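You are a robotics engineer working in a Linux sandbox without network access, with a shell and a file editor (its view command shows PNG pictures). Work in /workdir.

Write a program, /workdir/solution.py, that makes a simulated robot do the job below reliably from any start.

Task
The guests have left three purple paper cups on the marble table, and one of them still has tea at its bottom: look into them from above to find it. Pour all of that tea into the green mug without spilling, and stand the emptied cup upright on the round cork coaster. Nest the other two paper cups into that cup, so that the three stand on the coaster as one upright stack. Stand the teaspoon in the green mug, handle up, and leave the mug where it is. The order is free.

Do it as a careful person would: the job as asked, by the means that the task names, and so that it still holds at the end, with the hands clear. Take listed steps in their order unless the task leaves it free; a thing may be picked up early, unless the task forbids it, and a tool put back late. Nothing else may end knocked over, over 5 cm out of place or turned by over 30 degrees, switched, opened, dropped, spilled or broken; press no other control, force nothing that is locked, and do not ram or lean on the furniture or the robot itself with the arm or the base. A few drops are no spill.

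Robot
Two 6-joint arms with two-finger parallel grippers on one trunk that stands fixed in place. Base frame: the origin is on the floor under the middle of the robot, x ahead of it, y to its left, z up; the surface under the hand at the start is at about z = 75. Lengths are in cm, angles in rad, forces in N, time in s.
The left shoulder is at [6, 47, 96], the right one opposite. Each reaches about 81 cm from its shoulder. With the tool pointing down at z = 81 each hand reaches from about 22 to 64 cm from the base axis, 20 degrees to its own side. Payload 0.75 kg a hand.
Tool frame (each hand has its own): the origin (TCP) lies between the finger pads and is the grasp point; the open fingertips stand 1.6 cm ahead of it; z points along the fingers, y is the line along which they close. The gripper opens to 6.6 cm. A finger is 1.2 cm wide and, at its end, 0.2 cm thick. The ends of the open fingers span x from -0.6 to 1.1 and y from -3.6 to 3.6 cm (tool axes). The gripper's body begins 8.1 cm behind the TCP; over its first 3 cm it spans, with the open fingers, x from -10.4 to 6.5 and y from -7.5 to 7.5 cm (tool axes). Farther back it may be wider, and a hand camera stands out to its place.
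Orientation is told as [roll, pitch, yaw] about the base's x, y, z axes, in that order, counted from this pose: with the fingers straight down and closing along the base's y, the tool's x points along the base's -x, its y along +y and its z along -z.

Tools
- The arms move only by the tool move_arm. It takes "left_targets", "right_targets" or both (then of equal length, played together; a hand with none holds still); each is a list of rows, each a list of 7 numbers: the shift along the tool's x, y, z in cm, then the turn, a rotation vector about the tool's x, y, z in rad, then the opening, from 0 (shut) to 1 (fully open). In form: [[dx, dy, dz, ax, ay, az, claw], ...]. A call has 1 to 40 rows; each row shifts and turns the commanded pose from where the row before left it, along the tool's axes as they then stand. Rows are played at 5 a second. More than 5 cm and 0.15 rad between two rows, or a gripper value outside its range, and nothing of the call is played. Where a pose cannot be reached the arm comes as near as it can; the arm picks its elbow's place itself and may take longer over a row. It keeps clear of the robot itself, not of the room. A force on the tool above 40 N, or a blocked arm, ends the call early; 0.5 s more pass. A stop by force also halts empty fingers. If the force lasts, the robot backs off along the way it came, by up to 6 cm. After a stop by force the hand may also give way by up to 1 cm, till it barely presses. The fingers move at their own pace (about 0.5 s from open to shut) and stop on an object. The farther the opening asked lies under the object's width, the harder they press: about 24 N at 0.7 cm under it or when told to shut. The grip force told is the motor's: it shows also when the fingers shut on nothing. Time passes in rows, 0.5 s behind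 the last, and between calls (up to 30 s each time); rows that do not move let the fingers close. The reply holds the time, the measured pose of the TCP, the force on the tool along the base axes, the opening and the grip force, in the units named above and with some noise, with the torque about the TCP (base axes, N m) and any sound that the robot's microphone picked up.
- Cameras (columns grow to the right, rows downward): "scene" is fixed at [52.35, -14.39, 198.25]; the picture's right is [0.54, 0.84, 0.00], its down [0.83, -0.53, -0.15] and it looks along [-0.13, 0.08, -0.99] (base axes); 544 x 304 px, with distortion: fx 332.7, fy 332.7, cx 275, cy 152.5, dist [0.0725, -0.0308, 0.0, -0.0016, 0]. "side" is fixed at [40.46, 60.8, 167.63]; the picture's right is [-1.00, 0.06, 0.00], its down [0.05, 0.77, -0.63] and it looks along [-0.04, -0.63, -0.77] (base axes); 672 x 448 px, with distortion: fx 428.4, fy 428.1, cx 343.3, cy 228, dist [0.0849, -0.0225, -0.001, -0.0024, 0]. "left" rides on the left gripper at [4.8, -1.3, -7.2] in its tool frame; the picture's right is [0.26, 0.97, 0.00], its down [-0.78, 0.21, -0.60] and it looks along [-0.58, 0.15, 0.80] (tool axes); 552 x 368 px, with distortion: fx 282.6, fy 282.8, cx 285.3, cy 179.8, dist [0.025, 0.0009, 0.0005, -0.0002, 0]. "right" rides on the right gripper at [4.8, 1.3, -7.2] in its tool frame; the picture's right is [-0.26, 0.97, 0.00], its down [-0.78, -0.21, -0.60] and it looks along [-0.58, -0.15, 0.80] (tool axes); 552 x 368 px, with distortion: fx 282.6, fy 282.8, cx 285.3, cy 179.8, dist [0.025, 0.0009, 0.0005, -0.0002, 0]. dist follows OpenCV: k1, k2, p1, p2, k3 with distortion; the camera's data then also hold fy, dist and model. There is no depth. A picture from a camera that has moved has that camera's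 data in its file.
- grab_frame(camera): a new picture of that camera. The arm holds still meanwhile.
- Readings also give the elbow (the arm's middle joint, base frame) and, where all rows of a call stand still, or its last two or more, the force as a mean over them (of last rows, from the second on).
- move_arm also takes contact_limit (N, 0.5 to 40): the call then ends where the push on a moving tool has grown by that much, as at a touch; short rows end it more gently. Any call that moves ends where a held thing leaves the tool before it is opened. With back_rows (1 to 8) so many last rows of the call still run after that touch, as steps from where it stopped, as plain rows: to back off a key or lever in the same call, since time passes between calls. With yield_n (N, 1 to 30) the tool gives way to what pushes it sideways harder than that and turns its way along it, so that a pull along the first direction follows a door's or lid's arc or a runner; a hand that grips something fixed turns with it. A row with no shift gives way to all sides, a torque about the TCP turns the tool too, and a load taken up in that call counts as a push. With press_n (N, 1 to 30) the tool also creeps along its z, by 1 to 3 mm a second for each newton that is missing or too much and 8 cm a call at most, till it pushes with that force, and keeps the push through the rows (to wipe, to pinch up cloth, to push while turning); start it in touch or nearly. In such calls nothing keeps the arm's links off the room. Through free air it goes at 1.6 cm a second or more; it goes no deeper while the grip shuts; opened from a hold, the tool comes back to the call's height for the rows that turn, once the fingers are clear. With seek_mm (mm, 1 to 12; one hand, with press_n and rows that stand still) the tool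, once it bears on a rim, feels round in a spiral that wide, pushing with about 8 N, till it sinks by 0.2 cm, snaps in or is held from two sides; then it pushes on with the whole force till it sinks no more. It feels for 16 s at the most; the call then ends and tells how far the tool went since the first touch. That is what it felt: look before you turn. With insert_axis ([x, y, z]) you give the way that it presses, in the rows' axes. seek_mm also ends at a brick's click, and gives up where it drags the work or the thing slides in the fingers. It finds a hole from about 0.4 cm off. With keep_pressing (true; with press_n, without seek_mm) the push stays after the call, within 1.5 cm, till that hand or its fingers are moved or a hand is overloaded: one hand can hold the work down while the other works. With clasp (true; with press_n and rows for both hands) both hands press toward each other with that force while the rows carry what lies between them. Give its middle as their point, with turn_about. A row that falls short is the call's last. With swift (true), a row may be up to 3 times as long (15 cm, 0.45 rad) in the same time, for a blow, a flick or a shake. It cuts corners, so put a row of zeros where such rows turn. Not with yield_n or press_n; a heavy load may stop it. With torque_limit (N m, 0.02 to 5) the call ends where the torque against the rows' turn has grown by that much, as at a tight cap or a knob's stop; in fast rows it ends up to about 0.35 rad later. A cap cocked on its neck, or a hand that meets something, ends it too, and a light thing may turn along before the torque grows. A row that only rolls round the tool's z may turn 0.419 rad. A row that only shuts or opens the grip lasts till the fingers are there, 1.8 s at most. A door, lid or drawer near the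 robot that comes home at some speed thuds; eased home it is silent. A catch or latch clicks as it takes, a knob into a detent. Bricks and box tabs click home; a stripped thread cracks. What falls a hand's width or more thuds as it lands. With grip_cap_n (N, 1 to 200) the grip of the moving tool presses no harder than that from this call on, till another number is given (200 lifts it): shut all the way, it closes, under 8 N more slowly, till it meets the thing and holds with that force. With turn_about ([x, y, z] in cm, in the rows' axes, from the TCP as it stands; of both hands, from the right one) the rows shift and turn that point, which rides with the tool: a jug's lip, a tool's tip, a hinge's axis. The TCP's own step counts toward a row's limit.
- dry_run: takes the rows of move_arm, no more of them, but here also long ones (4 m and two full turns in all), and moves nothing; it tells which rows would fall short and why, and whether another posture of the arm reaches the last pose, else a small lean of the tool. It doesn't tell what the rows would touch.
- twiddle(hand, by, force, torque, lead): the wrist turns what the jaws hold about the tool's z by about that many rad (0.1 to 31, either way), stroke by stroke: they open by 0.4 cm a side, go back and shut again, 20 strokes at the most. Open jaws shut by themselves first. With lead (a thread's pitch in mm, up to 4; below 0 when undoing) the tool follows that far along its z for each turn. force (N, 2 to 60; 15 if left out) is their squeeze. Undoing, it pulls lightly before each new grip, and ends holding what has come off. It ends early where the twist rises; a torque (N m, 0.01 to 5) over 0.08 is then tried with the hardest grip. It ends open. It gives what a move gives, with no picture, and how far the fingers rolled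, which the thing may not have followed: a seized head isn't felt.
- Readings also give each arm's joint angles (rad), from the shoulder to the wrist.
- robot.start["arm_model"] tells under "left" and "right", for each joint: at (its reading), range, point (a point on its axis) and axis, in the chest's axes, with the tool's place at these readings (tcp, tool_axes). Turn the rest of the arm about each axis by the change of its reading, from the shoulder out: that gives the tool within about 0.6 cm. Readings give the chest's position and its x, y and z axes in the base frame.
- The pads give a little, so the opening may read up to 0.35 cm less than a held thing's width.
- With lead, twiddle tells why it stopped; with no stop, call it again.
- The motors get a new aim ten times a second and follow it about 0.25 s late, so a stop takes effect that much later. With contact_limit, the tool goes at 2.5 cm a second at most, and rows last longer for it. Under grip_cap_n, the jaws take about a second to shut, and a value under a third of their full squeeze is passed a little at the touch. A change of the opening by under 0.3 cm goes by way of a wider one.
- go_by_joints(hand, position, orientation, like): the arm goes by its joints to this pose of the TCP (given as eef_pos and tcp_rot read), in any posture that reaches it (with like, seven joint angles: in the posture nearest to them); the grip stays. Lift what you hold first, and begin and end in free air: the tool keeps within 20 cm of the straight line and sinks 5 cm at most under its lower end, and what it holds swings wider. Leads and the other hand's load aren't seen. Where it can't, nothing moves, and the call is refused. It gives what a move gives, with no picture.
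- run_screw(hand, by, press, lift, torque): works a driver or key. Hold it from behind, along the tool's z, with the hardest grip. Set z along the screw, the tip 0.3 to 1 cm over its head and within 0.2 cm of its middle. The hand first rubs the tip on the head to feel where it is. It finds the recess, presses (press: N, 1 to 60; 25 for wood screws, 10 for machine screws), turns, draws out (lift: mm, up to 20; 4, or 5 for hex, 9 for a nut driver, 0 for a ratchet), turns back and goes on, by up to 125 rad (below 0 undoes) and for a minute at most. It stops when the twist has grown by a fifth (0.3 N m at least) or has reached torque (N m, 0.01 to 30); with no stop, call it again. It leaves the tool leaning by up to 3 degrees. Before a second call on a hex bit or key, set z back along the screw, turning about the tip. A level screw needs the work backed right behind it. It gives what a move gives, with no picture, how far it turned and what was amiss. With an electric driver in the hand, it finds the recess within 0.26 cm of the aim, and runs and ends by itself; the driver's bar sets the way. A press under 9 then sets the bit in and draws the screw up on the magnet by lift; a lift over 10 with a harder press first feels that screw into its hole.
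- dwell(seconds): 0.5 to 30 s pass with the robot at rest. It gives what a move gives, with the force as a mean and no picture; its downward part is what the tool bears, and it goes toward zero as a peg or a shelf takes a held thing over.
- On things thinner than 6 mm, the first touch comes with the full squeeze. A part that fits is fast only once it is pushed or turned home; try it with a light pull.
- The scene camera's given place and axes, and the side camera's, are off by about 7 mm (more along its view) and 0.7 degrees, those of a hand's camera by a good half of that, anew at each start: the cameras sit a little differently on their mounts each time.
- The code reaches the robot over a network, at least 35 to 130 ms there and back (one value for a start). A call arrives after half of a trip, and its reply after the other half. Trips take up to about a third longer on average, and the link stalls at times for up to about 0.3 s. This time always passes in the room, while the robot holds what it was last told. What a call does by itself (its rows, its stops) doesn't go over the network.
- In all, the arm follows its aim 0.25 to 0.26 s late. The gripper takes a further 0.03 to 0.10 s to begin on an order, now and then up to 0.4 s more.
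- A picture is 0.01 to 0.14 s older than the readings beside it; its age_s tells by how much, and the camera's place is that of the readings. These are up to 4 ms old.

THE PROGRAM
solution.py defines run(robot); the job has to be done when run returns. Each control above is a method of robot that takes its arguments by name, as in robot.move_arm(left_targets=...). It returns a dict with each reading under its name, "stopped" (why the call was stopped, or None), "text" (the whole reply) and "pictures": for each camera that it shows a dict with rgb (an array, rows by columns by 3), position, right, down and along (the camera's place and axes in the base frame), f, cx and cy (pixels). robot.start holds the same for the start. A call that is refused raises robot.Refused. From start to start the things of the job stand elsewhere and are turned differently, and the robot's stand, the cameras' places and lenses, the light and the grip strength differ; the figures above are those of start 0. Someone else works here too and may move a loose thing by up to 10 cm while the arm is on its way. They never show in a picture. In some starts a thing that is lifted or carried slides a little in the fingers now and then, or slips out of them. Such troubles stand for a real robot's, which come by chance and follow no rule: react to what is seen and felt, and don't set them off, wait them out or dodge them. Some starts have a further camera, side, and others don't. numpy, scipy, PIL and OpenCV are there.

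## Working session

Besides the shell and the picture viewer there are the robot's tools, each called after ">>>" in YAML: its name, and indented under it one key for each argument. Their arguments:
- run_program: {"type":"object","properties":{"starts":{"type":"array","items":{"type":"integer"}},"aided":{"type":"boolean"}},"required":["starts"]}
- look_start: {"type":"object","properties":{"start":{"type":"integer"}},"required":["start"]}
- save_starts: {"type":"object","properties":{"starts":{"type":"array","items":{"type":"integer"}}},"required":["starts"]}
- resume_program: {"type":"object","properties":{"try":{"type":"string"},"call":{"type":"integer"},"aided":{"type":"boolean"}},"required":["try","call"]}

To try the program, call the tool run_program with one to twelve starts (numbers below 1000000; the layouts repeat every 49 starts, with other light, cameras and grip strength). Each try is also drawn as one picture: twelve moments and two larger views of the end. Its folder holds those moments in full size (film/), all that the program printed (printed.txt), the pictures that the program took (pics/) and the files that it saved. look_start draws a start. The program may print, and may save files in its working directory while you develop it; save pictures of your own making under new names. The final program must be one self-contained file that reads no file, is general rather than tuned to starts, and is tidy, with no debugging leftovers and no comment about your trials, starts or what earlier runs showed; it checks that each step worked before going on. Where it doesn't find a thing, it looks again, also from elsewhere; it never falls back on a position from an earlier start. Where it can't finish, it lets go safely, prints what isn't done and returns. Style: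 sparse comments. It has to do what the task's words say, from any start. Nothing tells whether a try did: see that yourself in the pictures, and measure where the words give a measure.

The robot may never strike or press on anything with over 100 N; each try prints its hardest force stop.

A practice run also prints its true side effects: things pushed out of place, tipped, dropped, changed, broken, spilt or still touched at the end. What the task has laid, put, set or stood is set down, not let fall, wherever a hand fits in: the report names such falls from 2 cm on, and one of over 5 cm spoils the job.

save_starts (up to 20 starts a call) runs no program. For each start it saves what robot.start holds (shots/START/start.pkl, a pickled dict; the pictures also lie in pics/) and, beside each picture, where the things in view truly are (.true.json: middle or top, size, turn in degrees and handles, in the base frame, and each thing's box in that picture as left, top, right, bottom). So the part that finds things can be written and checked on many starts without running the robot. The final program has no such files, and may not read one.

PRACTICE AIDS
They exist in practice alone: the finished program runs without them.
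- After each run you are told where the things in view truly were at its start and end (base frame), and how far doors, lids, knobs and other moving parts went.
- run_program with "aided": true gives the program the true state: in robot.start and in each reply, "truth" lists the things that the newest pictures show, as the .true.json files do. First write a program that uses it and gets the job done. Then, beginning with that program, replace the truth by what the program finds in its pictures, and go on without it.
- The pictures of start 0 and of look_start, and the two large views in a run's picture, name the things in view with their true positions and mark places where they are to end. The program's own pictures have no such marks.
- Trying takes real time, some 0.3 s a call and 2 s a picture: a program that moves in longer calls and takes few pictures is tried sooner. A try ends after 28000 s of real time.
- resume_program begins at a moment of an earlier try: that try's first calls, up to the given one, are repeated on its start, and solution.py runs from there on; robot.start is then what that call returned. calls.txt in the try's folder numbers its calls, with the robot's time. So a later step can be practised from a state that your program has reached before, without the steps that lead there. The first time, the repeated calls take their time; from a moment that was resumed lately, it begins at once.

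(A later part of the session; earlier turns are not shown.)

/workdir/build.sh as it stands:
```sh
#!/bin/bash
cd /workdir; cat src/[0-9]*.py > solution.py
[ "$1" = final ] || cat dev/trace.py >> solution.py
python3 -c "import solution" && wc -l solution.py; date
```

```bash
cd /workdir && cat src/4_survey.py src/5_motion.py; cat dev/trace.py; cat dev/rv.py
```

```text
# ---------------------------------------------------------------- calibration

Sighting = namedtuple("Sighting", "joints mark seen whitening")


class Survey:
    """Joint offsets, camera mounts and ring positions that together explain all sightings best."""

    def __init__(self, start):
        self.values, self.expected, self.doubt = np.zeros(0), np.zeros(0), np.zeros(0)
        self.covariance = np.zeros((0, 0))
        self.mounts, self.mount_error, self.joint_error, self.sightings = {}, {}, {}, {}
        for hand in SIDE:
            self.joint_error[hand] = self.add_unknowns(
                np.zeros(10), np.radians([1.6, 0.8, 0.9, 3.0, 2.2, 1.8, 0.4, 0.4, 0.5, 0.5]))
        for camera, picture in start["pictures"].items():
            self.mounts[camera] = camera_pose(picture)
            doubt = [0.6, 0.6, 1.0] + [0.01] * 3
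            if camera in SIDE:
                self.mounts[camera] = inverse(read_pose(start, camera)) @ self.mounts[camera]
                doubt = [0.27] * 3 + [0.005] * 3
            self.mount_error[camera] = self.add_unknowns(np.zeros(6), doubt)
            self.sightings[camera] = []

    def add_unknowns(self, expected, doubt):
        old = len(self.values)
        self.values, self.expected = np.r_[self.values, expected], np.r_[self.expected, expected]
        self.doubt = np.r_[self.doubt, doubt]
        covariance = np.diag(self.doubt ** 2)
        covariance[:old, :old] = self.covariance
        self.covariance = covariance
        return np.arange(old, len(self.values))

    def add_mark(self, point, doubt, height_doubt):
        return self.add_unknowns(point, [doubt, doubt, height_doubt])

    def joint_offsets(self, hand, q, values=None):
        """True joint angles less the read ones: a zero error and a sag under gravity."""
        error = (self.values if values is None else values)[..., self.joint_error[hand]]
        fore = q[..., 1] + q[..., 2]
        levers = vector(0, np.sin(q[..., 1]), np.sin(fore + q[..., 4] * np.cos(q[..., 3])) / 2,
                        np.sin(fore) * np.sin(q[..., 3]) * np.sin(q[..., 4]),
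                        np.sin(fore) * np.cos(q[..., 3]) * np.cos(q[..., 4]) + np.cos(fore) * np.sin(q[..., 4]), 0)
        return error[..., :6] + levers * error[..., [6, 6, 7, 8, 9, 9]]

    def joints_of(self, view):
        if view.camera not in SIDE:
            return np.zeros(6)
        return joints_for(view.camera, view.told_pose @ inverse(self.mounts[view.camera]))

    def camera_at(self, camera, q, values):
        pose = self.mounts[camera] @ nudge(values[..., self.mount_error[camera]])
        return tool_pose(camera, q + self.joint_offsets(camera, q, values)) @ pose if camera in SIDE else pose

    def correct(self, view):
        view.pose = self.camera_at(view.camera, self.joints_of(view), self.values)

    def predict(self, camera, q, marks):
        """Ring centres and the upright direction in the camera's axes, with their derivatives."""
        used = np.unique(np.r_[self.mount_error[camera], self.joint_error.get(camera, marks[0]), marks.ravel()])
        values = (self.values + 1e-5 * np.vstack([0 * self.values, np.eye(len(self.values))[used]]))
        poses = self.camera_at(camera, q, values[:, None])
        centres = np.einsum("...i,...ij->...j", values[:, marks] - origin(poses), poses[..., :3, :3])
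        seen = np.concatenate(np.broadcast_arrays(centres, poses[..., Z, :3]), -1)
        jacobian = np.zeros(seen.shape[1:] + self.values.shape)
        jacobian[..., used] = np.moveaxis(seen[1:] - seen[0], 0, -1) / 1e-5
        return seen[0], jacobian

    def forecast(self, view, mark):
        seen, jacobian = self.predict(view.camera, self.joints_of(view)[None], mark[None])
        return seen[0, :3], jacobian[0, :3] @ self.covariance @ jacobian[0, :3].T

    @staticmethod
    def measurement(view, kind, fit):
        ring = inverse(view.pose) @ fit.pose @ shift(0, 0, RINGS[kind].height)
        centre, distance = origin(ring), length(origin(ring))
        spread = np.zeros((6, 6))
        spread[:3, :3], spread[3:, 3], spread[3:, 4] = ring[:3, :3], -ring[:3, Y], ring[:3, X]
        across = 0.06 + 0.001 * distance if view.camera in SIDE else 0.1
        covariance = spread @ fit.covariance @ spread.T
        covariance += np.diag([across ** 2] * 3 + [0.02 ** 2 if view.camera in SIDE else 1] * 3)
        covariance[:3, :3] += np.outer(centre, centre) * (0.003 + 2.5e-4 * distance) ** 2
        return np.r_[centre, ring[:3, Z]], covariance

    def surprise(self, view, kind, fit, mark):
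        """How many standard deviations a fit lies from its mark."""
        (expected, doubt), (seen, noise) = self.forecast(view, mark), self.measurement(view, kind, fit)
        miss = seen[:3] - expected
        return np.sqrt(miss @ np.linalg.solve(doubt + noise[:3, :3], miss))

    def add_sighting(self, view, kind, fit, mark):
        seen, covariance = self.measurement(view, kind, fit)
        whitening = np.linalg.inv(np.linalg.cholesky(covariance))
        self.sightings[view.camera].append(Sighting(self.joints_of(view), mark, seen, whitening))
        self.adjust(trusted=view.camera)
        self.adjust()
        self.correct(view)

    def adjust(self, trusted=None):
        """One robust Gauss-Newton step; the newest sighting of the trusted camera gets full weight."""
        information = np.diag(self.doubt ** -2.0)
        pull = information @ (self.expected - self.values)
        for camera, sightings in self.sightings.items():
            if not sightings:
                continue
            q, marks, seen, whitening = map(np.array, zip(*sightings))
            predicted, jacobian = self.predict(camera, q, marks)
            miss = (whitening @ (seen - predicted)[..., None])[..., 0]
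            weight = 1 / np.sqrt(1 + (miss ** 2).sum(1) / 16)
            if camera == trusted:
                weight[-1] = 1
            rows = (weight[:, None, None] * whitening @ jacobian).reshape(-1, len(self.values))
            information += rows.T @ rows
            pull += rows.T @ (weight[:, None] * miss).ravel()
        self.covariance = np.linalg.inv(information)
        self.values = self.values + self.covariance @ pull


def read_pose(reply, hand):
    roll, pitch, yaw = reply[hand + "_tcp_rot"]
    return at(np.array(reply[hand + "_eef_pos"])) @ turn(Z, yaw) @ turn(Y, pitch) @ turn(X, roll) @ turn(Y, np.pi)


# ---------------------------------------------------------------- motion

Obstacle = namedtuple("Obstacle", "xy radius top")
HAND_BALLS = np.array([[x, y, -11.2, 3.3] for x in (-1.8, 3.3) for y in (-4.8, 0, 4.8)]
                      + [[-7.3, 0, -11.4, 3.6], [4.8, 0, -7.7, 2.6], [0, 0, -16, 3.8], [0, 0, -20, 4.0]])
FINGER_BALLS = np.array([[0.2, 0.1, 0.9, 0.8], [0, 0.6, -1.2, 1.3], [0, 1.2, -3.5, 2.0], [0, 1.6, -6, 2.8]])
FINGER_SHAPES = (np.vstack([grid([-0.9, 1.0], [-0.25, 0.5], [1.8]), grid([-1.9, 2.0], [-0.2, 2.3], [-3.5])]),
                 np.vstack([grid([-2.4, 1.9], [-0.2, 2.7], [-3.3]), grid([-2.4, 2.8], [-0.1, 2.6], [-4.6, -6.8])]))
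JOINT_FRICTION = np.radians([0.08, 0.65, 0.28, 0.1, 0.15, 0.2])


def strain(q):
    """How awkward postures are: near a limit, singular or stretched; infinite where they cannot be taken."""
    room = np.minimum(q - JOINT_MIN, JOINT_MAX - q)
    cost = (np.maximum(1 - room / [0.3, 0.3, 0.5, 0.4, 0.4, 0.25], 0) ** 2).sum(-1)
    cost = cost + 4 * np.maximum(1.1 - q[..., 2], 0) ** 2
    camera_to_forearm = 11.5 * np.sin(q[..., 4]) - 9 * np.cos(q[..., 4]) * np.cos(q[..., 5])
    return np.where((room > 0).all(-1) & ((q[..., 4] < 1.6) | (camera_to_forearm > 8.6)), cost, np.inf)


def path_strain(q):
    smooth = np.abs(np.diff(q, axis=-2)).max((-1, -2), initial=0) < 0.9
    return np.where(smooth, strain(q).max(-1), np.inf)


def arm_balls(hand, q, opening):
    """Centres and radii of balls that cover an arm; the first eight are the fingers."""
    upper, fore, tool = links(hand, q)
    finger = FINGER_BALLS + [0, opening / 2, 0, 0]
    parts = ((tool, np.vstack([finger, finger * [1, -1, 1, 1], HAND_BALLS])),
             (fore, grid([0], [0], [0, 6, 12, 18, 24], [4.0])), (upper, grid([0], [0], [-8, 0, 10, 20, 30], [5.0])))
    return (np.concatenate([apply(pose, balls[:, :3]) for pose, balls in parts], -2),
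            np.concatenate([balls[:, 3] for _, balls in parts]))


def gap(points, obstacles):
    """Distance of points from the robot's platform and from upright cylinders."""
    def to_corner(sideways, upwards):
        return np.where(np.minimum(sideways, upwards) > 0, np.hypot(sideways, upwards), np.maximum(sideways, upwards))

    distance = to_corner(points[..., X] - PLATFORM_FRONT, points[..., Z] - PLATFORM_TOP)
    for xy, radius, top in obstacles:
        sideways = np.hypot(points[..., X] - xy[X], points[..., Y] - xy[Y]) - radius
        distance = np.minimum(distance, to_corner(sideways, points[..., Z] - top))
    return distance


def polyline(corners, steps):
    """Points along (..., corner, axis), `steps` for each leg."""
    share = np.arange(steps)[:, None] / steps
    legs = corners[..., :-1, None, :] + share * np.diff(corners, axis=-2)[..., None, :]
    return np.concatenate([legs.reshape(corners.shape[:-2] + (-1, corners.shape[-1])), corners[..., -1:, :]], -2)


class Arm:
    """Moves one arm along paths of true joint angles, making up for its sag and friction."""

    def __init__(self, robot, readings, survey, hand):
        self.robot, self.readings, self.survey, self.hand = robot, readings, survey, hand
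        self.commanded = read_pose(readings, hand)
        self.asked_opening = self.opening
        self.load = None
        self.aim, self.droop, self.heading = self.read_joints, np.zeros(6), np.zeros(6)

    @property
    def read_joints(self):
        return joints_for(self.hand, read_pose(self.readings, self.hand))

    @property
    def joints(self):
        q = self.read_joints
        return q + self.survey.joint_offsets(self.hand, q)

    @property
    def pose(self):
        return tool_pose(self.hand, self.joints)

    @property
    def aimed_pose(self):
        return tool_pose(self.hand, self.aim + self.survey.joint_offsets(self.hand, self.aim))

    @property
    def opening(self):
        return self.readings[self.hand + "_opening"]

    @property
    def grip_force(self):
        return self.readings[self.hand + "_gripper_force"]

    @property
    def upward_push(self):
        return self.readings[self.hand + "_ft_force"][Z]

    def play(self, poses, openings):
        steps = inverse(np.concatenate([self.commanded[None], poses[:-1]])) @ poses
        claws = np.clip(np.broadcast_to(openings, len(poses)) / FULL_OPENING, 0, 1)
        rows = {self.hand + "_targets": np.c_[origin(steps), rotation_vector(steps), claws].tolist()}
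        try:
            self.readings.update(self.robot.move_arm(**rows))
        except self.robot.Refused as refusal:
            raise Setback(f"a move was refused: {refusal}")
        self.commanded, self.asked_opening = poses[-1], claws[-1] * FULL_OPENING
        reached = read_pose(self.readings, self.hand)
        miss = inverse(self.commanded) @ reached
        short = "out of reach" in self.readings["text"] or length(origin(miss)) > 6 or length(rotation_vector(miss)) > 0.2
        if self.readings["stopped"] or short:
            self.commanded, self.aim, self.droop = reached, self.read_joints, self.droop / 2
            raise Setback(f"the {self.hand} arm stopped early: {self.readings['stopped'] or 'it fell short'}")

    def follow(self, path, speed=18.0, spin=0.6, opening=None):
        """Go along a path from the last aim on, easing in and out; speeds are in cm/s and rad/s."""
        if path is None:
            raise Setback(f"the {self.hand} arm finds no clear way")
        path = np.vstack([self.aim, path - self.survey.joint_offsets(self.hand, path)])
        poses = tool_pose(self.hand, path)
        steps = inverse(poses[:-1]) @ poses[1:]
        seconds = np.max([length(origin(steps)) / speed, length(rotation_vector(steps)) / spin,
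                          np.abs(np.diff(path, axis=0)).max(1) / np.clip(path[1:, 2] - 0.5, 0.2, 0.9)], 0)
        clock = np.r_[0, np.cumsum(5 * seconds + 1e-6)]
        calls = int(np.ceil(clock[-1] / 36))
        rows = int(np.ceil(clock[-1] / calls)) + 2
        pace = np.minimum(np.minimum(np.arange(rows), np.arange(rows)[::-1]) + 1, 3)
        for call in range(calls):
            times = (call + np.cumsum(pace) / pace.sum()) * clock[-1] / calls
            commands = []
            for q in np.array([np.interp(times, clock, joint) for joint in path.T]).T:
                self.heading = np.clip(self.heading + (q - self.aim) / 0.002, -1, 1)
                self.aim = q
                commands.append(q - self.droop + JOINT_FRICTION * self.heading)
            self.play(tool_pose(self.hand, np.array(commands)), self.asked_opening if opening is None else opening)

    def settle(self, goal, within=0.2, point=(0, 0, 0), corrections=6):
        """Correct the aim till a point that rides with the tool is where the goal has it, or the tool is borne up."""
        probes = np.array([point, (0, 0, 0)], float)
        for _ in range(corrections):
            misses = apply(self.pose, probes) - apply(goal, probes)
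            if length(misses).max() < within or (self.upward_push > 13 and misses[0, Z] > 0):
                return
            self.droop = np.clip(self.droop + self.read_joints - self.aim, -0.06, 0.06)
            self.aim = self.read_joints
            self.follow(joints_for(self.hand, goal)[None], speed=4)

    def move_straight(self, goal, speed=6.0, spin=0.4, opening=None):
        path = joints_for(self.hand, glide(self.aimed_pose, goal))
        if np.abs(np.diff(path, axis=0)).max() > 0.9 or (path < JOINT_MIN - 0.15).any() or (path > JOINT_MAX + 0.12).any():
            raise Setback(f"the {self.hand} arm cannot go straight to its goal")
        self.follow(path[1:], speed, spin, opening)

    def rise(self, height):
        """Go straight up, if the arm can."""
        goal = raised(self.pose, height)
        with suppress(Setback):
            self.move_straight(goal, 3)
            self.settle(goal, 1.2)

    def feel_down(self, height):
        """Sink till the tool is borne up at about this height, then stop pressing, or the fingers would wedge."""
        while self.pose[Z, 3] > height - 0.8:
            z, push = self.pose[Z, 3], self.upward_push
            self.move_straight(raised(self.aimed_pose, -0.2), 2)
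            held_up = z - self.pose[Z, 3] < 0.1 and self.upward_push > push + 2
            if self.upward_push > (20 if z > height + 0.8 else 9 if held_up else 13):
                break
        for pose in raised(self.commanded, np.arange(0.15, 1.3, 0.12)):
            self.play(pose[None], self.asked_opening)
            if self.upward_push < 4:
                break
        self.aim = self.read_joints

    def move_fingers(self, *openings):
        self.play(np.tile(self.commanded, (len(openings), 1, 1)), openings)

    def open(self, opening):
        self.move_fingers(*np.linspace(self.opening, opening, 8)[1:], opening, opening)

    def shut(self):
        """The last step is a long one, since a small step onto a thing leaves the grip weak."""
        self.move_fingers(*np.linspace(self.opening, 1.4, 5)[1:], 1.4, 0.0, 0.0, 0.0)
        if self.grip_force < 10:
            raise Setback(f"the {self.hand} hand's grip is too weak")


class Planner:
    """Finds paths on which one arm and its load keep clear of the obstacles and of the other arm."""

    def __init__(self, hand, load, opening, other, obstacles):
        self.hand, self.load, self.opening, self.obstacles = hand, load, opening, obstacles
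        centres, radii = arm_balls(other.hand, other.joints, other.opening)
        self.other_centres, self.other_radii = centres[::2], radii[::2] + 3
        self.random = np.random.default_rng(0)

    def clearance(self, q):
        """The least gap in each posture."""
        centres, radii = arm_balls(self.hand, q, self.opening)
        least = (np.minimum(gap(centres, self.obstacles), centres[..., Z] - TABLE + 1.5) - radii)[..., :-5].min(-1)
        to_other = length(centres[..., ::2, None, :] - self.other_centres) - self.other_radii - radii[::2, None]
        to_own_base = length(centres[..., :18, :2] - shoulder(self.hand)[:2]) - radii[:18] - 9
        least = np.min([least, to_other.min((-1, -2)), to_own_base.min(-1)], 0)
        if self.load is not None:
            points = apply(tool_pose(self.hand, q), self.load)
            least = np.minimum(least, np.minimum(gap(points, self.obstacles), points[..., Z] - TABLE + 1.5).min(-1))
        return least

    def cost(self, q, need=0.8):
        """Cost of paths shaped (path, step, joint); infinite where one is blocked or out of reach."""
        cost = path_strain(q)
        good = np.isfinite(cost)
        if good.any():
            room = self.clearance(q[good]).min(-1)
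            cost[good] += np.where(room > need, np.maximum(1 - room / 4, 0) ** 2 * 2, np.inf)
        return cost

    def detours(self, start, goal, count, spread, lift):
        """Paths of three legs that stray more and more from the straight one."""
        offsets = (self.random.normal(size=(count, 2, len(start))) * spread + lift) * np.linspace(0, 1.5, count)[:, None, None]
        shares = np.sort(np.clip(self.random.uniform(-0.3, 1.3, (count, 2, 1)), 0, 1), axis=1)
        corners = np.zeros((count, 4, 1)) + [start, start, start, goal]
        corners[:, 1:3] += shares * (goal - start) + offsets
        return polyline(corners, 18)

    def first_clear(self, paths, effort):
        """The path of least effort that keeps its distance, except close to its ends; None if there is none."""
        ends = np.minimum(self.clearance(paths[0, [0, -1]]), 3.5) - 0.4
        steps = length(np.diff(origin(tool_pose(self.hand, paths)), axis=1)) + 5 * length(np.diff(paths, axis=1))
        gone = np.c_[np.zeros(len(paths)), np.cumsum(steps, 1)]
        need = np.minimum(np.minimum(ends[0] + 0.15 * gone, ends[1] + 0.15 * (gone[:, -1:] - gone)), 2.6)
        order = cheapest(effort)
        for batch in np.array_split(order, len(order) // 20 + 1):
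            clear = batch[(self.clearance(paths[batch]) > need[batch]).all(1)] if len(batch) else batch
            if len(clear):
                return paths[clear[0], 1:]
        return None

    def free_path(self, start, goal):
        """A path between postures."""
        paths = self.detours(start, goal, 400, [0.3, 0.3, 0.3, 0.4, 0.3, 0.3], [0, -0.4, -0.1, 0, 0, 0])
        inside = np.isfinite(strain(paths)) | (np.abs(paths - start).max(-1) < 0.3)
        effort = length(np.diff(paths, axis=1) * [2, 2, 2, 1, 1, 0.5]).sum(1)
        if self.load is not None:
            effort += length(np.diff(origin(tool_pose(self.hand, paths)), axis=1)).sum(1) / 4
        return self.first_clear(paths, np.where(inside.all(1), effort, np.inf))

    def steady_path(self, start, goal):
        """A path between tool poses on which the load tilts no more than at the path's ends."""
        wrist = shift(0, 0, -WRIST_TO_TCP)
        start, goal = start @ wrist, goal @ wrist
        change = at(-origin(goal)) @ goal @ inverse(start) @ at(origin(start))
        yaw = heading_of(change)
        tilt = np.r_[0, 0, 0, rotation_vector(turn(Z, -yaw) @ change)]
        states = self.detours(np.r_[origin(start), 0, 0], np.r_[origin(goal), 1, 1], 900, [8, 8, 7, 0.3, 0.4], [0, 0, 7, 0, 0])
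        yaws = np.where(np.arange(900) % 3, yaw, yaw - np.sign(yaw) * 2 * np.pi)[:, None] * states[..., 3]
        poses = (at(states[..., :3]) @ turn(Z, yaws) @ nudge(tilt * np.clip(states[..., 4:], 0, 1))
                 @ at(-origin(start)) @ start @ inverse(wrist))
        paths = joints_for(self.hand, poses)
        travel = length(np.diff(origin(poses), axis=1)) + 5 * np.abs(np.diff(yaws))
        sideways = length(np.diff(origin(poses)[..., :2], axis=1))
        height = np.maximum(poses[:, 1:, Z, 3] - poses[:, :1, Z, 3], 0) + 10 * length(tilt) * states[:, 1:, 4]
        eased = np.where(np.abs(paths - paths[:, :1]) < 0.05, np.clip(paths, JOINT_MIN + 0.01, JOINT_MAX - 0.01), paths)
        return self.first_clear(paths, (travel + 0.04 * sideways * height).sum(1) / 20 + path_strain(eased))


# ======================= development tracer =======================
import pickle as _pk, time as _tm, traceback as _tb, functools as _ft
_LOG=[]; _S={'truth':[], 'depth':0, 'n':0, 't':0, 'job':None, 'pic':0}
def _log(*a):
    with open('out.txt','a') as f: print('%3d %5.0f'%(_S['n'],_S['t']),' '*_S['depth'],*a,file=f)
def _f(v,n=2): return '['+' '.join('%.*f'%(n,x) for x in np.ravel(v))+']'
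_KN={'used paper cup':'cup','mug':'mug','coaster':'coaster','teaspoon':'spoon'}
def _true(kind,p):
    c=[]
    for t in _S['truth']:
        if _KN.get(t['name'])==kind and 'tilt' in t:
            x=np.array(t['centre'],float)
            if kind=='mug': x[:2]-=1.87*np.array([np.cos(np.radians(t['yaw'])),np.sin(np.radians(t['yaw']))])
            c.append((x,t))
    return min(c,key=lambda c:length(c[0]-p)) if c else (None,None)
def _watch():
    now=[(t['name'],np.array(t['centre']),t['tilt']) for t in _S['truth'] if 'tilt' in t and t['name'] in _KN]; old=_S.get('old'); _S['old']=now; j=_S['job']
    if not old or not j: return
    held=[apply(a.pose,a.load).mean(0) for a in j.scene.arms if a.load is not None]
    new=[x for x in now if not any(x[0]==o[0] and length(x[1]-o[1])<0.75 for o in old)]
    for m,d,u in old:
        if any(m==x[0] and length(x[1]-d)<0.75 for x in now) or any(length(h-d)<5 for h in held): continue
        c=[x for x in new if x[0]==m]
        if c: _log('** MOVED',m,d,'->',[(x[1],x[2]) for x in c],'tcp',[_f(origin(a.pose),0) for a in j.scene.arms])
def _start(st):
    st=dict(st)
    if _NOSIDE(st): st['pictures']={k:v for k,v in st['pictures'].items() if k!='side'}
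    _log('cameras',list(st['pictures'])); return st
_NOSIDE=lambda st:int(round(st['left_eef_pos'][0]*100))%2==0
class _Robot:
    def __init__(s,r): s.r=r; s.start=_start(r.start); s.Refused=r.Refused; _S['truth']=r.start.get('truth',[]); _LOG.append(('start',{},r.start))
    def __getattr__(s,name):
        def call(**kw):
            r=getattr(s.r,name)(**kw); _S['n']+=1; _S['t']=r.get('time',_S['t']); _S['truth']=r.get('truth',_S['truth'])
            _watch()
            _LOG.append((name,kw,{k:v for k,v in r.items() if k!='pictures'}))
            odd=[x for x in r['text'].split('\n') if not x.startswith(('left_','right_','time','chest','taken','stops so far')) and 'allow a turn' not in x]
            if odd or r['stopped']: _log('!!',name,r['stopped'],odd)
            return r
        return call
def _wrap(cls,name,after=None,enter=False):
    f=getattr(cls,name)
    @_ft.wraps(f)
    def g(*a,**k):
        if enter: _log('>',name,*[getattr(x,'hand',getattr(x,'kind','')) for x in a[1:]]); _S['depth']+=1
        try: r=f(*a,**k)
        except Setback as e:
            if not hasattr(e,'told'): _log('SETBACK',name,e); e.told=1
            raise
        finally:
            if enter: _S['depth']-=1
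        if after: after(r,*a,**k)
        return r
    setattr(cls,name,g)
_VIEWS=[]
def _a_look(v,s,cam):
    v.n=_S['n']; d=dict(v.__dict__); d['rgb']=cv2.imencode('.png',v.rgb.astype(np.uint8))[1]; d['blocked']=cv2.imencode('.png',v.blocked)[1]; d['channels']={}
    d['truth']=_S['truth']; d['things']=[(t.kind,t.foot.copy(),t.body) for t in s.things]; d['arms']={a.hand:(a.pose,a.opening,a.load) for a in s.arms}; d['grip']=_S['job'].cups.grip; d['wet']=_S['job'].tea_cup and _S['job'].tea_cup.wet_side
    d['why']=[x.name for x in _tb.extract_stack() if x.name not in('g','look','_a_look')][-4:]
    _VIEWS.append(d)
def _a_sight(r,s,view,thing,search=0):
    if r is None and not search: return
    x,t=_true(thing.kind,thing.foot+[0,0,7.7]); e=''
    if r and hasattr(s.survey,'last'): e='sur %.1f seen %.2f sup %.2f'%s.survey.last
    if (search and 'look_again' not in [x.name for x in _tb.extract_stack()]) or r is False or (r and s.survey.last[0]>3): _log('sight'+'*'*(search>5),view.camera,thing.kind,r,_f(thing.foot,1),'err '+_f((thing.foot-x)[:2]) if t else '',e,(t['foot_top_z'],t['tilt']) if t and thing.kind=='cup' and t['foot_top_z'][0]!=75 else '')
def _a_sur(r,s,view,kind,fit,mark): s.last=(r,fit.seen,fit.support)
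def _a_see(r,j):
    arm,grip=j.arm,j.grip
    T=arm.pose@r; c=apply(T,np.array([[0,0,7.75]]))[0]; x,t=_true('cup',c); d=inverse(grip)@r
    _log('in hand: pinch',_f(origin(inverse(r))),'turned',_f(np.degrees(rotation_vector(d)),1),'tilt %.1f'%np.degrees(np.arccos(min(1,T[2,2]))),('true %d err %s'%(t['tilt'],_f(c-x)) if t else ''),'open',arm.opening,arm.readings[arm.hand+'_gripper_force'])
_st=Arm.settle
def _settle(s,goal,within=0.2,point=(0,0,0),*a,**k):
    P=np.array([point],float); n=_S['n']; e0=(apply(s.pose,P)-apply(goal,P))[0]; r=_st(s,goal,within,point,*a,**k)
    _log('settle',s.hand,_f(e0),'->',_f((apply(s.pose,P)-apply(goal,P))[0]),_S['n']-n,'q',_f(s.joints,1),'F',_f(s.readings[s.hand+'_ft_force'],0)); return r
Arm.settle=_settle
def _a_cal(r,s,arm):
    v=s.survey; sd=np.sqrt(np.diag(v.covariance)); i=v.joint_error[arm.hand]; m=v.mount_error[arm.hand]
    _log('cal',arm.hand,_f(np.degrees(v.values[i]),1),_f(np.degrees(sd[i]),1),_f(v.values[m][:3]),_f(sd[m][:3]),len(v.sightings[arm.hand]))
def _sp(p): return (_f(origin(p)[:2],1),round(float(np.degrees(np.arctan2(p[1,0],p[0,0])))))
def _tsp():
    x,t=_true('spoon',np.zeros(3)); return ('true',_f(x,1),t['yaw'],t['tilt'],t['foot_top_z']) if t else ''
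def _a_sp(r,s):
    _log('spoons','z%.0f'%s.eye[2],[(*_sp(q.pose),round(float(q.score),2)) for q in r[:2]],_tsp())
def _a_spg(r,s):
    P=s.arm.pose@s.grip; _log('spoon grip',s.arm.opening,s.arm.grip_force,'believed',_f(origin(P@shift(0,0,.7)),1),'tilt %.0f'%np.degrees(np.arcsin(-P[2,0])),_tsp())
_wrap(SpoonFinder,'fitted',lambda r,s,p,a:_log('handle',_sp(p),'->',_sp(r.pose),'%.2f'%r.score,_tsp()))
_wrap(SpoonHandler,'check_grip',_a_spg)
_wrap(SpoonHandler,'plan_grasp',lambda r,s,*a:_log('spoon plan',r and (r[0].hand,'lean %.2f'%np.arcsin(r[1][2,0]))))
_wrap(Arm,'feel_down',lambda r,s,h:_log('feel_down want %.2f at %.2f aimed %.2f'%(h,s.pose[2,3],s.aimed_pose[2,3]),'F',_f(s.readings[s.hand+'_ft_force'],0)))
for _n in ('pick','find','find_near','bring','put','release','recover','stand_in_mug'): _wrap(SpoonHandler,_n,None,True)
_wrap(Scene,'look',_a_look); _wrap(Scene,'sight',_a_sight); _wrap(Survey,'surprise',_a_sur); _wrap(CupHandler,'see_cup',_a_see); _wrap(Scene,'calibrate',_a_cal,True); _wrap(SpoonFinder,'spoons',_a_sp)
_wrap(Scene,'inspect',lambda r,s,t,*a,**k:_log('inspect',t.kind,'tea',t.has_tea,'spoon',t.has_spoon,'foot',_f(t.foot,1),_tsp() if t.kind=='mug' else ''))
_wrap(CupHandler,'plan_grasp',lambda r,j,*a:_log('plan',r and (r[0].hand,'lean %.2f'%np.arcsin(r[1][0,2]))))
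for _n in [n for n,f in vars(Job).items() if callable(f) and not n.startswith('_') and not n.endswith('choices') and n not in('on_coaster','next_cup_step','next_spoon_step','not_done')]: _wrap(Job,_n,None,True)
for _n in ('pick','bring','release','set_down','put_aside','recover'): _wrap(CupHandler,_n,None,True)
_wrap(Job,'__init__',lambda r,j,*a:_S.update(job=j))
_run=run
def run(robot):
    t=_tm.time(); c=_tm.process_time()
    try: _run(_Robot(robot))
    except Exception: _log(_tb.format_exc()); print('CRASH',_tb.format_exc()[-300:])
    finally:
        _log('END real %.0f cpu %.0f'%(_tm.time()-t,_tm.process_time()-c),[(t['name'][-5:],t['centre'],t['tilt'],t['foot_top_z']) for t in _S['truth'] if 'tilt' in t])
        _pk.dump(_LOG,open('log.pkl','wb')); _pk.dump(_VIEWS,open('views.pkl','wb'))
import sys,pickle,glob; sys.path.insert(0,'/workdir')
import solution as S, numpy as np, cv2
from solution import *
def load(run):
    out=[]
    for d in pickle.load(open(run+'/views.pkl','rb')):
        out.append(d)
    return out
def mk(d):
    v=View.__new__(View); v.__dict__.update(d)
    v.rgb=cv2.imdecode(d['rgb'],1).astype(np.float32); v.blocked=cv2.imdecode(d['blocked'],0); v.channels={}
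    return v
def img(v,gain=1.0,mask=True):
    im=np.clip(v.rgb*gain,0,255).astype(np.uint8)[...,::-1].copy()
    if mask:
        cs,_=cv2.findContours(v.blocked,cv2.RETR_LIST,cv2.CHAIN_APPROX_SIMPLE); cv2.drawContours(im,cs,-1,(255,128,0),1)
    return im
def dots(im,v,pts,col,r=1,s=1):
    for p in v.project(pts).reshape(-1,2):
        if abs(p).max()<5000: cv2.circle(im,(int(round((p[0]+.5)*s-.5)),int(round((p[1]+.5)*s-.5))),r,col,-1)
def label(im,t,y=14): cv2.putText(im,t,(3,y),0,0.45,(0,0,0),3); cv2.putText(im,t,(3,y),0,0.45,(0,255,255),1)
def sheet(ims,cols,name,scale=1):
    h=max(i.shape[0] for i in ims); w=max(i.shape[1] for i in ims); rows=-(-len(ims)//cols)
    o=np.zeros((rows*h,cols*w,3),np.uint8)
    for k,i in enumerate(ims): o[k//cols*h:k//cols*h+i.shape[0],k%cols*w:k%cols*w+i.shape[1]]=i
    cv2.imwrite(name,cv2.resize(o,None,fx=scale,fy=scale,interpolation=cv2.INTER_AREA))
if __name__=='__main__':
    run=sys.argv[1]; ns=[int(x) for x in sys.argv[3:]]; ims=[]
    for d in load(run):
        if d['n'] in ns:
            v=mk(d); im=img(v,1.3)
            for k,f,b in d['things']: dots(im,v,f+circle(RINGS[k].radius+RINGS[k].bead,RINGS[k].height,24),(0,255,0))
            label(im,'%d %s %s'%(d['n'],d['camera'],d['why'][-2:])); ims.append(im)
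    sheet(ims,min(3,len(ims)),sys.argv[2])
```

```bash
cd /workdir && ./build.sh && grep -n "spoons\|handle\|SETBACK" runs/053_start85/out.txt | head -60; python3 dev/rv.py runs/053_start85 v/x85.png 70 111 113 115; ls runs | tr '\n' ' '; ls dev
```

```text
1863 solution.py
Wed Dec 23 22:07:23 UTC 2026
52: 68   119   spoons z195 [('[50.1 -61.2]', -57, 0.31), ('[50.0 -61.1]', -57, 0.31)] ('true', '[40.9 -45.4 75.7]', -47.0, 0, [75.0, 76.4])
54: 70   124    spoons z106 [('[39.1 -44.8]', -49, 0.27), ('[66.3 -66.1]', 169, 0.17)] ('true', '[40.9 -45.4 75.7]', -47.0, 0, [75.0, 76.4])
56: 72   128    spoons z101 [('[47.8 -62.0]', -58, 0.29), ('[52.5 -61.6]', 160, 0.21)] ('true', '[40.9 -45.4 75.7]', -47.0, 0, [75.0, 76.4])
57: 72   128    handle ('[47.8 -62.0]', -58) -> ('[47.2 -61.7]', -58) 5.37 ('true', '[40.9 -45.4 75.7]', -47.0, 0, [75.0, 76.4])
58: 74   134    spoons z97 [('[42.9 -63.3]', -102, 0.17), ('[42.2 -66.2]', 14, 0.16)] ('true', '[40.9 -45.4 75.7]', -47.0, 0, [75.0, 76.4])
60: 76   138    spoons z97 [('[36.5 -56.7]', 89, 0.24), ('[32.1 -56.1]', 120, 0.22)] ('true', '[40.9 -45.4 75.7]', -47.0, 0, [75.0, 76.4])
62: 78   143    spoons z98 [('[54.9 -28.7]', -176, 0.3), ('[49.5 -28.4]', -8, 0.22)] ('true', '[40.9 -45.4 75.7]', -47.0, 0, [75.0, 76.4])
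63: 78   143    handle ('[54.9 -28.7]', -176) -> ('[54.5 -29.2]', 180) 4.83 ('true', '[40.9 -45.4 75.7]', -47.0, 0, [75.0, 76.4])
64: 80   150    spoons z98 [('[55.1 -29.7]', 145, 0.18), ('[56.1 -32.3]', -179, 0.18)] ('true', '[40.9 -45.4 75.7]', -47.0, 0, [75.0, 76.4])
66: 83   163    spoons z102 [('[21.9 14.6]', -95, 0.09), ('[25.0 -7.3]', 180, 0.09)] ('true', '[40.9 -45.4 75.7]', -47.0, 0, [75.0, 76.4])
68: 85   168    spoons z102 [('[19.5 19.7]', -1, 0.08), ('[22.5 19.4]', 170, 0.08)] ('true', '[40.9 -45.4 75.7]', -47.0, 0, [75.0, 76.4])
70: 87   172    spoons z107 [('[16.4 45.8]', 4, 0.08), ('[20.3 38.7]', -76, 0.07)] ('true', '[40.9 -45.4 75.7]', -47.0, 0, [75.0, 76.4])
72: 90   180    spoons z106 [('[51.0 -32.6]', -90, 0.23), ('[56.9 -48.4]', 180, 0.19)] ('true', '[40.9 -45.4 75.7]', -47.0, 0, [75.0, 76.4])
74: 92   184    spoons z99 [('[55.6 -29.4]', 146, 0.17), ('[57.8 -36.1]', 84, 0.08)] ('true', '[40.9 -45.4 75.7]', -47.0, 0, [75.0, 76.4])
76: 95   194    spoons z98 [('[58.4 0.8]', 141, 0.11), ('[44.3 8.1]', 165, 0.09)] ('true', '[40.9 -45.4 75.7]', -47.0, 0, [75.0, 76.4])
78: 97   198    spoons z102 [('[62.7 11.9]', -116, 0.05), ('[60.1 22.7]', -81, 0.05)] ('true', '[40.9 -45.4 75.7]', -47.0, 0, [75.0, 76.4])
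80: 99   202    spoons z102 [('[56.6 50.1]', -176, 0.35), ('[57.4 50.1]', -4, 0.27)] ('true', '[40.9 -45.4 75.7]', -47.0, 0, [75.0, 76.4])
81: 99   202    handle ('[56.6 50.1]', -176) -> ('[56.3 50.2]', -172) 6.62 ('true', '[40.9 -45.4 75.7]', -47.0, 0, [75.0, 76.4])
82:101   208    spoons z98 [('[58.4 53.8]', -179, 0.36), ('[56.8 53.6]', 0, 0.25)] ('true', '[40.9 -45.4 75.7]', -47.0, 0, [75.0, 76.4])
83:101   208    handle ('[58.4 53.8]', -179) -> ('[56.7 53.7]', -177) 5.27 ('true', '[40.9 -45.4 75.7]', -47.0, 0, [75.0, 76.4])
84:103   214    spoons z98 [('[62.6 71.9]', -92, 0.26), ('[62.5 65.4]', -93, 0.24)] ('true', '[40.9 -45.4 75.7]', -47.0, 0, [75.0, 76.4])
85:103   214   SETBACK find the teaspoon is not found
90:109   229   spoons z195 [('[40.7 -46.1]', -46, 0.3), ('[50.0 -61.1]', -56, 0.3)] ('true', '[40.9 -45.4 75.7]', -47.0, 0, [75.0, 76.4])
92:111   234    spoons z106 [('[39.3 -44.6]', -49, 0.38), ('[33.4 -51.7]', 167, 0.27)] ('true', '[40.9 -45.4 75.7]', -47.0, 0, [75.0, 76.4])
93:111   234    handle ('[39.3 -44.6]', -49) -> ('[40.4 -45.2]', -48) 5.91 ('true', '[40.9 -45.4 75.7]', -47.0, 0, [75.0, 76.4])
94:113   239    spoons z101 [('[40.4 -45.2]', -46, 0.29), ('[60.6 -37.3]', -177, 0.22)] ('true', '[40.9 -45.4 75.7]', -47.0, 0, [75.0, 76.4])
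95:113   239    handle ('[40.4 -45.2]', -46) -> ('[40.4 -45.2]', -48) 7.66 ('true', '[40.9 -45.4 75.7]', -47.0, 0, [75.0, 76.4])
96:115   245    spoons z106 [('[39.6 -44.6]', -48, 0.29), ('[40.6 -45.8]', 130, 0.21)] ('true', '[40.9 -45.4 75.7]', -47.0, 0, [75.0, 76.4])
97:115   245    handle ('[39.6 -44.6]', -48) -> ('[40.5 -45.5]', -48) 8.26 ('true', '[40.9 -45.4 75.7]', -47.0, 0, [75.0, 76.4])
98:117   249    spoons z98 [('[38.8 -43.7]', -50, 0.36), ('[41.3 -47.0]', 128, 0.25)] ('true', '[40.9 -45.4 75.7]', -47.0, 0, [75.0, 76.4])
99:117   249    handle ('[38.8 -43.7]', -50) -> ('[40.1 -45.0]', -48) 8.07 ('true', '[40.9 -45.4 75.7]', -47.0, 0, [75.0, 76.4])
101:119   254    spoons z105 [('[39.0 -44.6]', -49, 0.31), ('[43.9 -58.9]', 84, 0.23)] ('true', '[40.9 -45.4 75.7]', -47.0, 0, [75.0, 76.4])
102:119   254    handle ('[39.0 -44.6]', -49) -> ('[40.3 -45.4]', -48) 7.83 ('true', '[40.9 -45.4 75.7]', -47.0, 0, [75.0, 76.4])
103:121   260    spoons z106 [('[39.7 -45.2]', -48, 0.37), ('[47.4 -67.2]', 176, 0.22)] ('true', '[40.9 -45.4 75.7]', -47.0, 0, [75.0, 76.4])
104:121   260    handle ('[39.7 -45.2]', -48) -> ('[40.3 -45.5]', -47) 8.62 ('true', '[40.9 -45.4 75.7]', -47.0, 0, [75.0, 76.4])
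105:123   264    spoons z97 [('[38.9 -44.4]', -50, 0.29), ('[33.6 -56.8]', 82, 0.18)] ('true', '[40.9 -45.4 75.7]', -47.0, 0, [75.0, 76.4])
106:123   264    handle ('[38.9 -44.4]', -50) -> ('[40.4 -45.6]', -48) 8.66 ('true', '[40.9 -45.4 75.7]', -47.0, 0, [75.0, 76.4])
107:125   268    spoons z98 [('[39.6 -44.7]', -49, 0.39), ('[40.3 -45.4]', 132, 0.27)] ('true', '[40.9 -45.4 75.7]', -47.0, 0, [75.0, 76.4])
108:125   268    handle ('[39.6 -44.7]', -49) -> ('[40.3 -45.5]', -47) 8.09 ('true', '[40.9 -45.4 75.7]', -47.0, 0, [75.0, 76.4])
110:127   272    spoons z106 [('[40.2 -64.5]', -55, 0.26), ('[28.5 -50.0]', -24, 0.2)] ('true', '[40.9 -45.4 75.7]', -47.0, 0, [75.0, 76.4])
112:129   276    spoons z98 [('[49.1 -26.8]', -76, 0.12), ('[44.9 -32.1]', -15, 0.11)] ('true', '[40.9 -45.4 75.7]', -47.0, 0, [75.0, 76.4])
114:132   288    spoons z107 [('[22.4 13.4]', -110, 0.09), ('[23.6 2.9]', 125, 0.09)] ('true', '[40.9 -45.4 75.7]', -47.0, 0, [75.0, 76.4])
116:134   294    spoons z102 [('[21.3 39.8]', -82, 0.2), ('[21.4 37.1]', -80, 0.12)] ('true', '[40.9 -45.4 75.7]', -47.0, 0, [75.0, 76.4])
118:136   297    spoons z107 [('[23.6 30.9]', -118, 0.11), ('[13.7 56.7]', 90, 0.06)] ('true', '[40.9 -45.4 75.7]', -47.0, 0, [75.0, 76.4])
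120:140   312    spoons z106 [('[71.1 -38.9]', -174, 0.27), ('[68.3 -34.9]', -4, 0.21)] ('true', '[40.9 -45.4 75.7]', -47.0, 0, [75.0, 76.4])
122:142   315    spoons z99 [('[56.2 -28.3]', 177, 0.2), ('[53.4 -28.3]', -3, 0.14)] ('true', '[40.9 -45.4 75.7]', -47.0, 0, [75.0, 76.4])
124:145   324    spoons z107 [('[60.8 -0.9]', 135, 0.1), ('[59.0 0.4]', -40, 0.1)] ('true', '[40.9 -45.4 75.7]', -47.0, 0, [75.0, 76.4])
126:147   329    spoons z106 [('[64.3 8.4]', -171, 0.06), ('[51.6 44.8]', 10, 0.05)] ('true', '[40.9 -45.4 75.7]', -47.0, 0, [75.0, 76.4])
128:149   332    spoons z107 [('[57.4 55.7]', -179, 0.15), ('[52.2 45.5]', 175, 0.1)] ('true', '[40.9 -45.4 75.7]', -47.0, 0, [75.0, 76.4])
129:149   332   SETBACK find the teaspoon is not found
133:153   339   spoons z195 [('[50.1 -61.0]', -57, 0.32), ('[50.0 -60.9]', -57, 0.32)] ('true', '[40.9 -45.4 75.7]', -47.0, 0, [75.0, 76.4])
135:155   344    spoons z97 [('[43.0 -53.8]', 91, 0.26), ('[51.2 -61.6]', 176, 0.23)] ('true', '[40.9 -45.4 75.7]', -47.0, 0, [75.0, 76.4])
137:157   347    spoons z102 [('[51.7 -67.2]', -154, 0.26), ('[55.4 -74.4]', -177, 0.26)] ('true', '[40.9 -45.4 75.7]', -47.0, 0, [75.0, 76.4])
139:159   351    spoons z106 [('[33.5 -63.1]', -54, 0.29), ('[39.8 -45.4]', -49, 0.28)] ('true', '[40.9 -45.4 75.7]', -47.0, 0, [75.0, 76.4])
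140:159   351    handle ('[33.5 -63.1]', -54) -> ('[34.4 -63.6]', -52) 5.77 ('true', '[40.9 -45.4 75.7]', -47.0, 0, [75.0, 76.4])
141:161   354    spoons z106 [('[55.4 -78.7]', 170, 0.27), ('[27.5 -81.8]', 123, 0.18)] ('true', '[40.9 -45.4 75.7]', -47.0, 0, [75.0, 76.4])
143:163   361    spoons z107 [('[55.2 -25.7]', -178, 0.26), ('[19.6 -36.3]', -176, 0.13)] ('true', '[40.9 -45.4 75.7]', -47.0, 0, [75.0, 76.4])
145:166   370    spoons z107 [('[19.5 -19.7]', 75, 0.11), ('[25.3 -18.1]', -168, 0.08)] ('true', '[40.9 -45.4 75.7]', -47.0, 0, [75.0, 76.4])
147:168   373    spoons z107 [('[57.8 45.0]', 177, 0.12), ('[17.4 14.1]', -107, 0.11)] ('true', '[40.9 -45.4 75.7]', -47.0, 0, [75.0, 76.4])
149:170   378    spoons z107 [('[52.4 70.9]', -91, 0.16), ('[47.2 62.6]', -177, 0.08)] ('true', '[40.9 -45.4 75.7]', -47.0, 0, [75.0, 76.4])
002_start0 003_start0 003_start10 003_start6 004_start6 005_start6 006_start6 007_start0 007_start1 007_start2 007_start3 007_start4 007_start5 008_start10 008_start11 008_start12 008_start13 008_start14 008_start2 008_start3 008_start4 008_start5 008_start7 008_start8 008_start9 009_start10 009_start2 009_start3 009_start4 009_start7 009_start8 010_start11 010_start12 010_start13 010_start14 010_start15 010_start16 010_start17 010_start18 010_start19 010_start5 010_start56 010_start57 011_start11 012_start16 012_start17 012_start18 012_start19 012_start49 012_start50 012_start51 012_start52 012_start53 012_start55 012_start58 012_start60 014_start18 015_start105 015_start106 015_start54 015_start59 015_start61 015_start62 015_start63 015_start64 015_start65 015_start66 015_start67 015_start68 016_start100 016_start101 016_start102 016_start104 016_start107 016_start109 016_start111 016_start113 016_start115 016_start62 016_start98 016_start99 017_start153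 017_start165 018_start165 019_start165 020_start165 021_start165 022_start165 023_start165 024_start165 025_start165 026_start165 027_start165 028_start165 029_start165 030_start165 031_start104 031_start115 031_start165 031_start59 032_start165 033_start165 034_start165 035_start165 036_start165 037_start165 038_start165 039_start165 040_start165 041_start165 042_start165 043_start165 044_start147 044_start148 044_start149 044_start150 044_start151 044_start152 044_start154 044_start155 044_start156 044_start164 044_start165 044_start166 045_start20 045_start21 045_start22 045_start23 045_start24 045_start25 045_start26 045_start27 045_start28 045_start29 045_start30 045_start31 046_start32 046_start33 046_start34 046_start35 046_start36 046_start37 046_start38 046_start39 046_start40 046_start41 046_start42 046_start43 049_start32 050_start32 051_start32 052_start130 052_start32 052_start38 052_start81 053_start179 053_start56 053_start77 053_start79 053_start85 053_start92 base0.py
cal0.pkl
cal10.pkl
cal6.pkl
calfit.py
calmodel.py
ends.py
exp1.py
exp2.py
exp3.py
exp4.py
exp5.py
exp_head.py
fake.py
gen.sh
ghost.py
kin0.py
last.py
lean_test.py
mk_sp.py
peek.py
peek2.py
pv.py
rv.py
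sp_views.py
spoon_only.py
sub.py
t32.py
t38.py
t_along.py
t_close.py
t_cmd.py
t_disc.py
t_drops.py
t_drops2.py
t_feel.py
t_fric.py
t_grip.py
t_hand.py
t_held.py
t_held2.py
t_held3.py
t_held4.py
t_held5.py
t_inmug.py
t_inmug2.py
t_kick.py
t_lean.py
t_map.py
t_purple.py
t_scene.py
t_settle.py
t_slide.py
t_sp2.py
t_sp3.py
t_spoon.py
t_stack.py
t_stripe.py
t_tea.py
t_warm.py
t_warm2.py
trace.py
vis0.py
```

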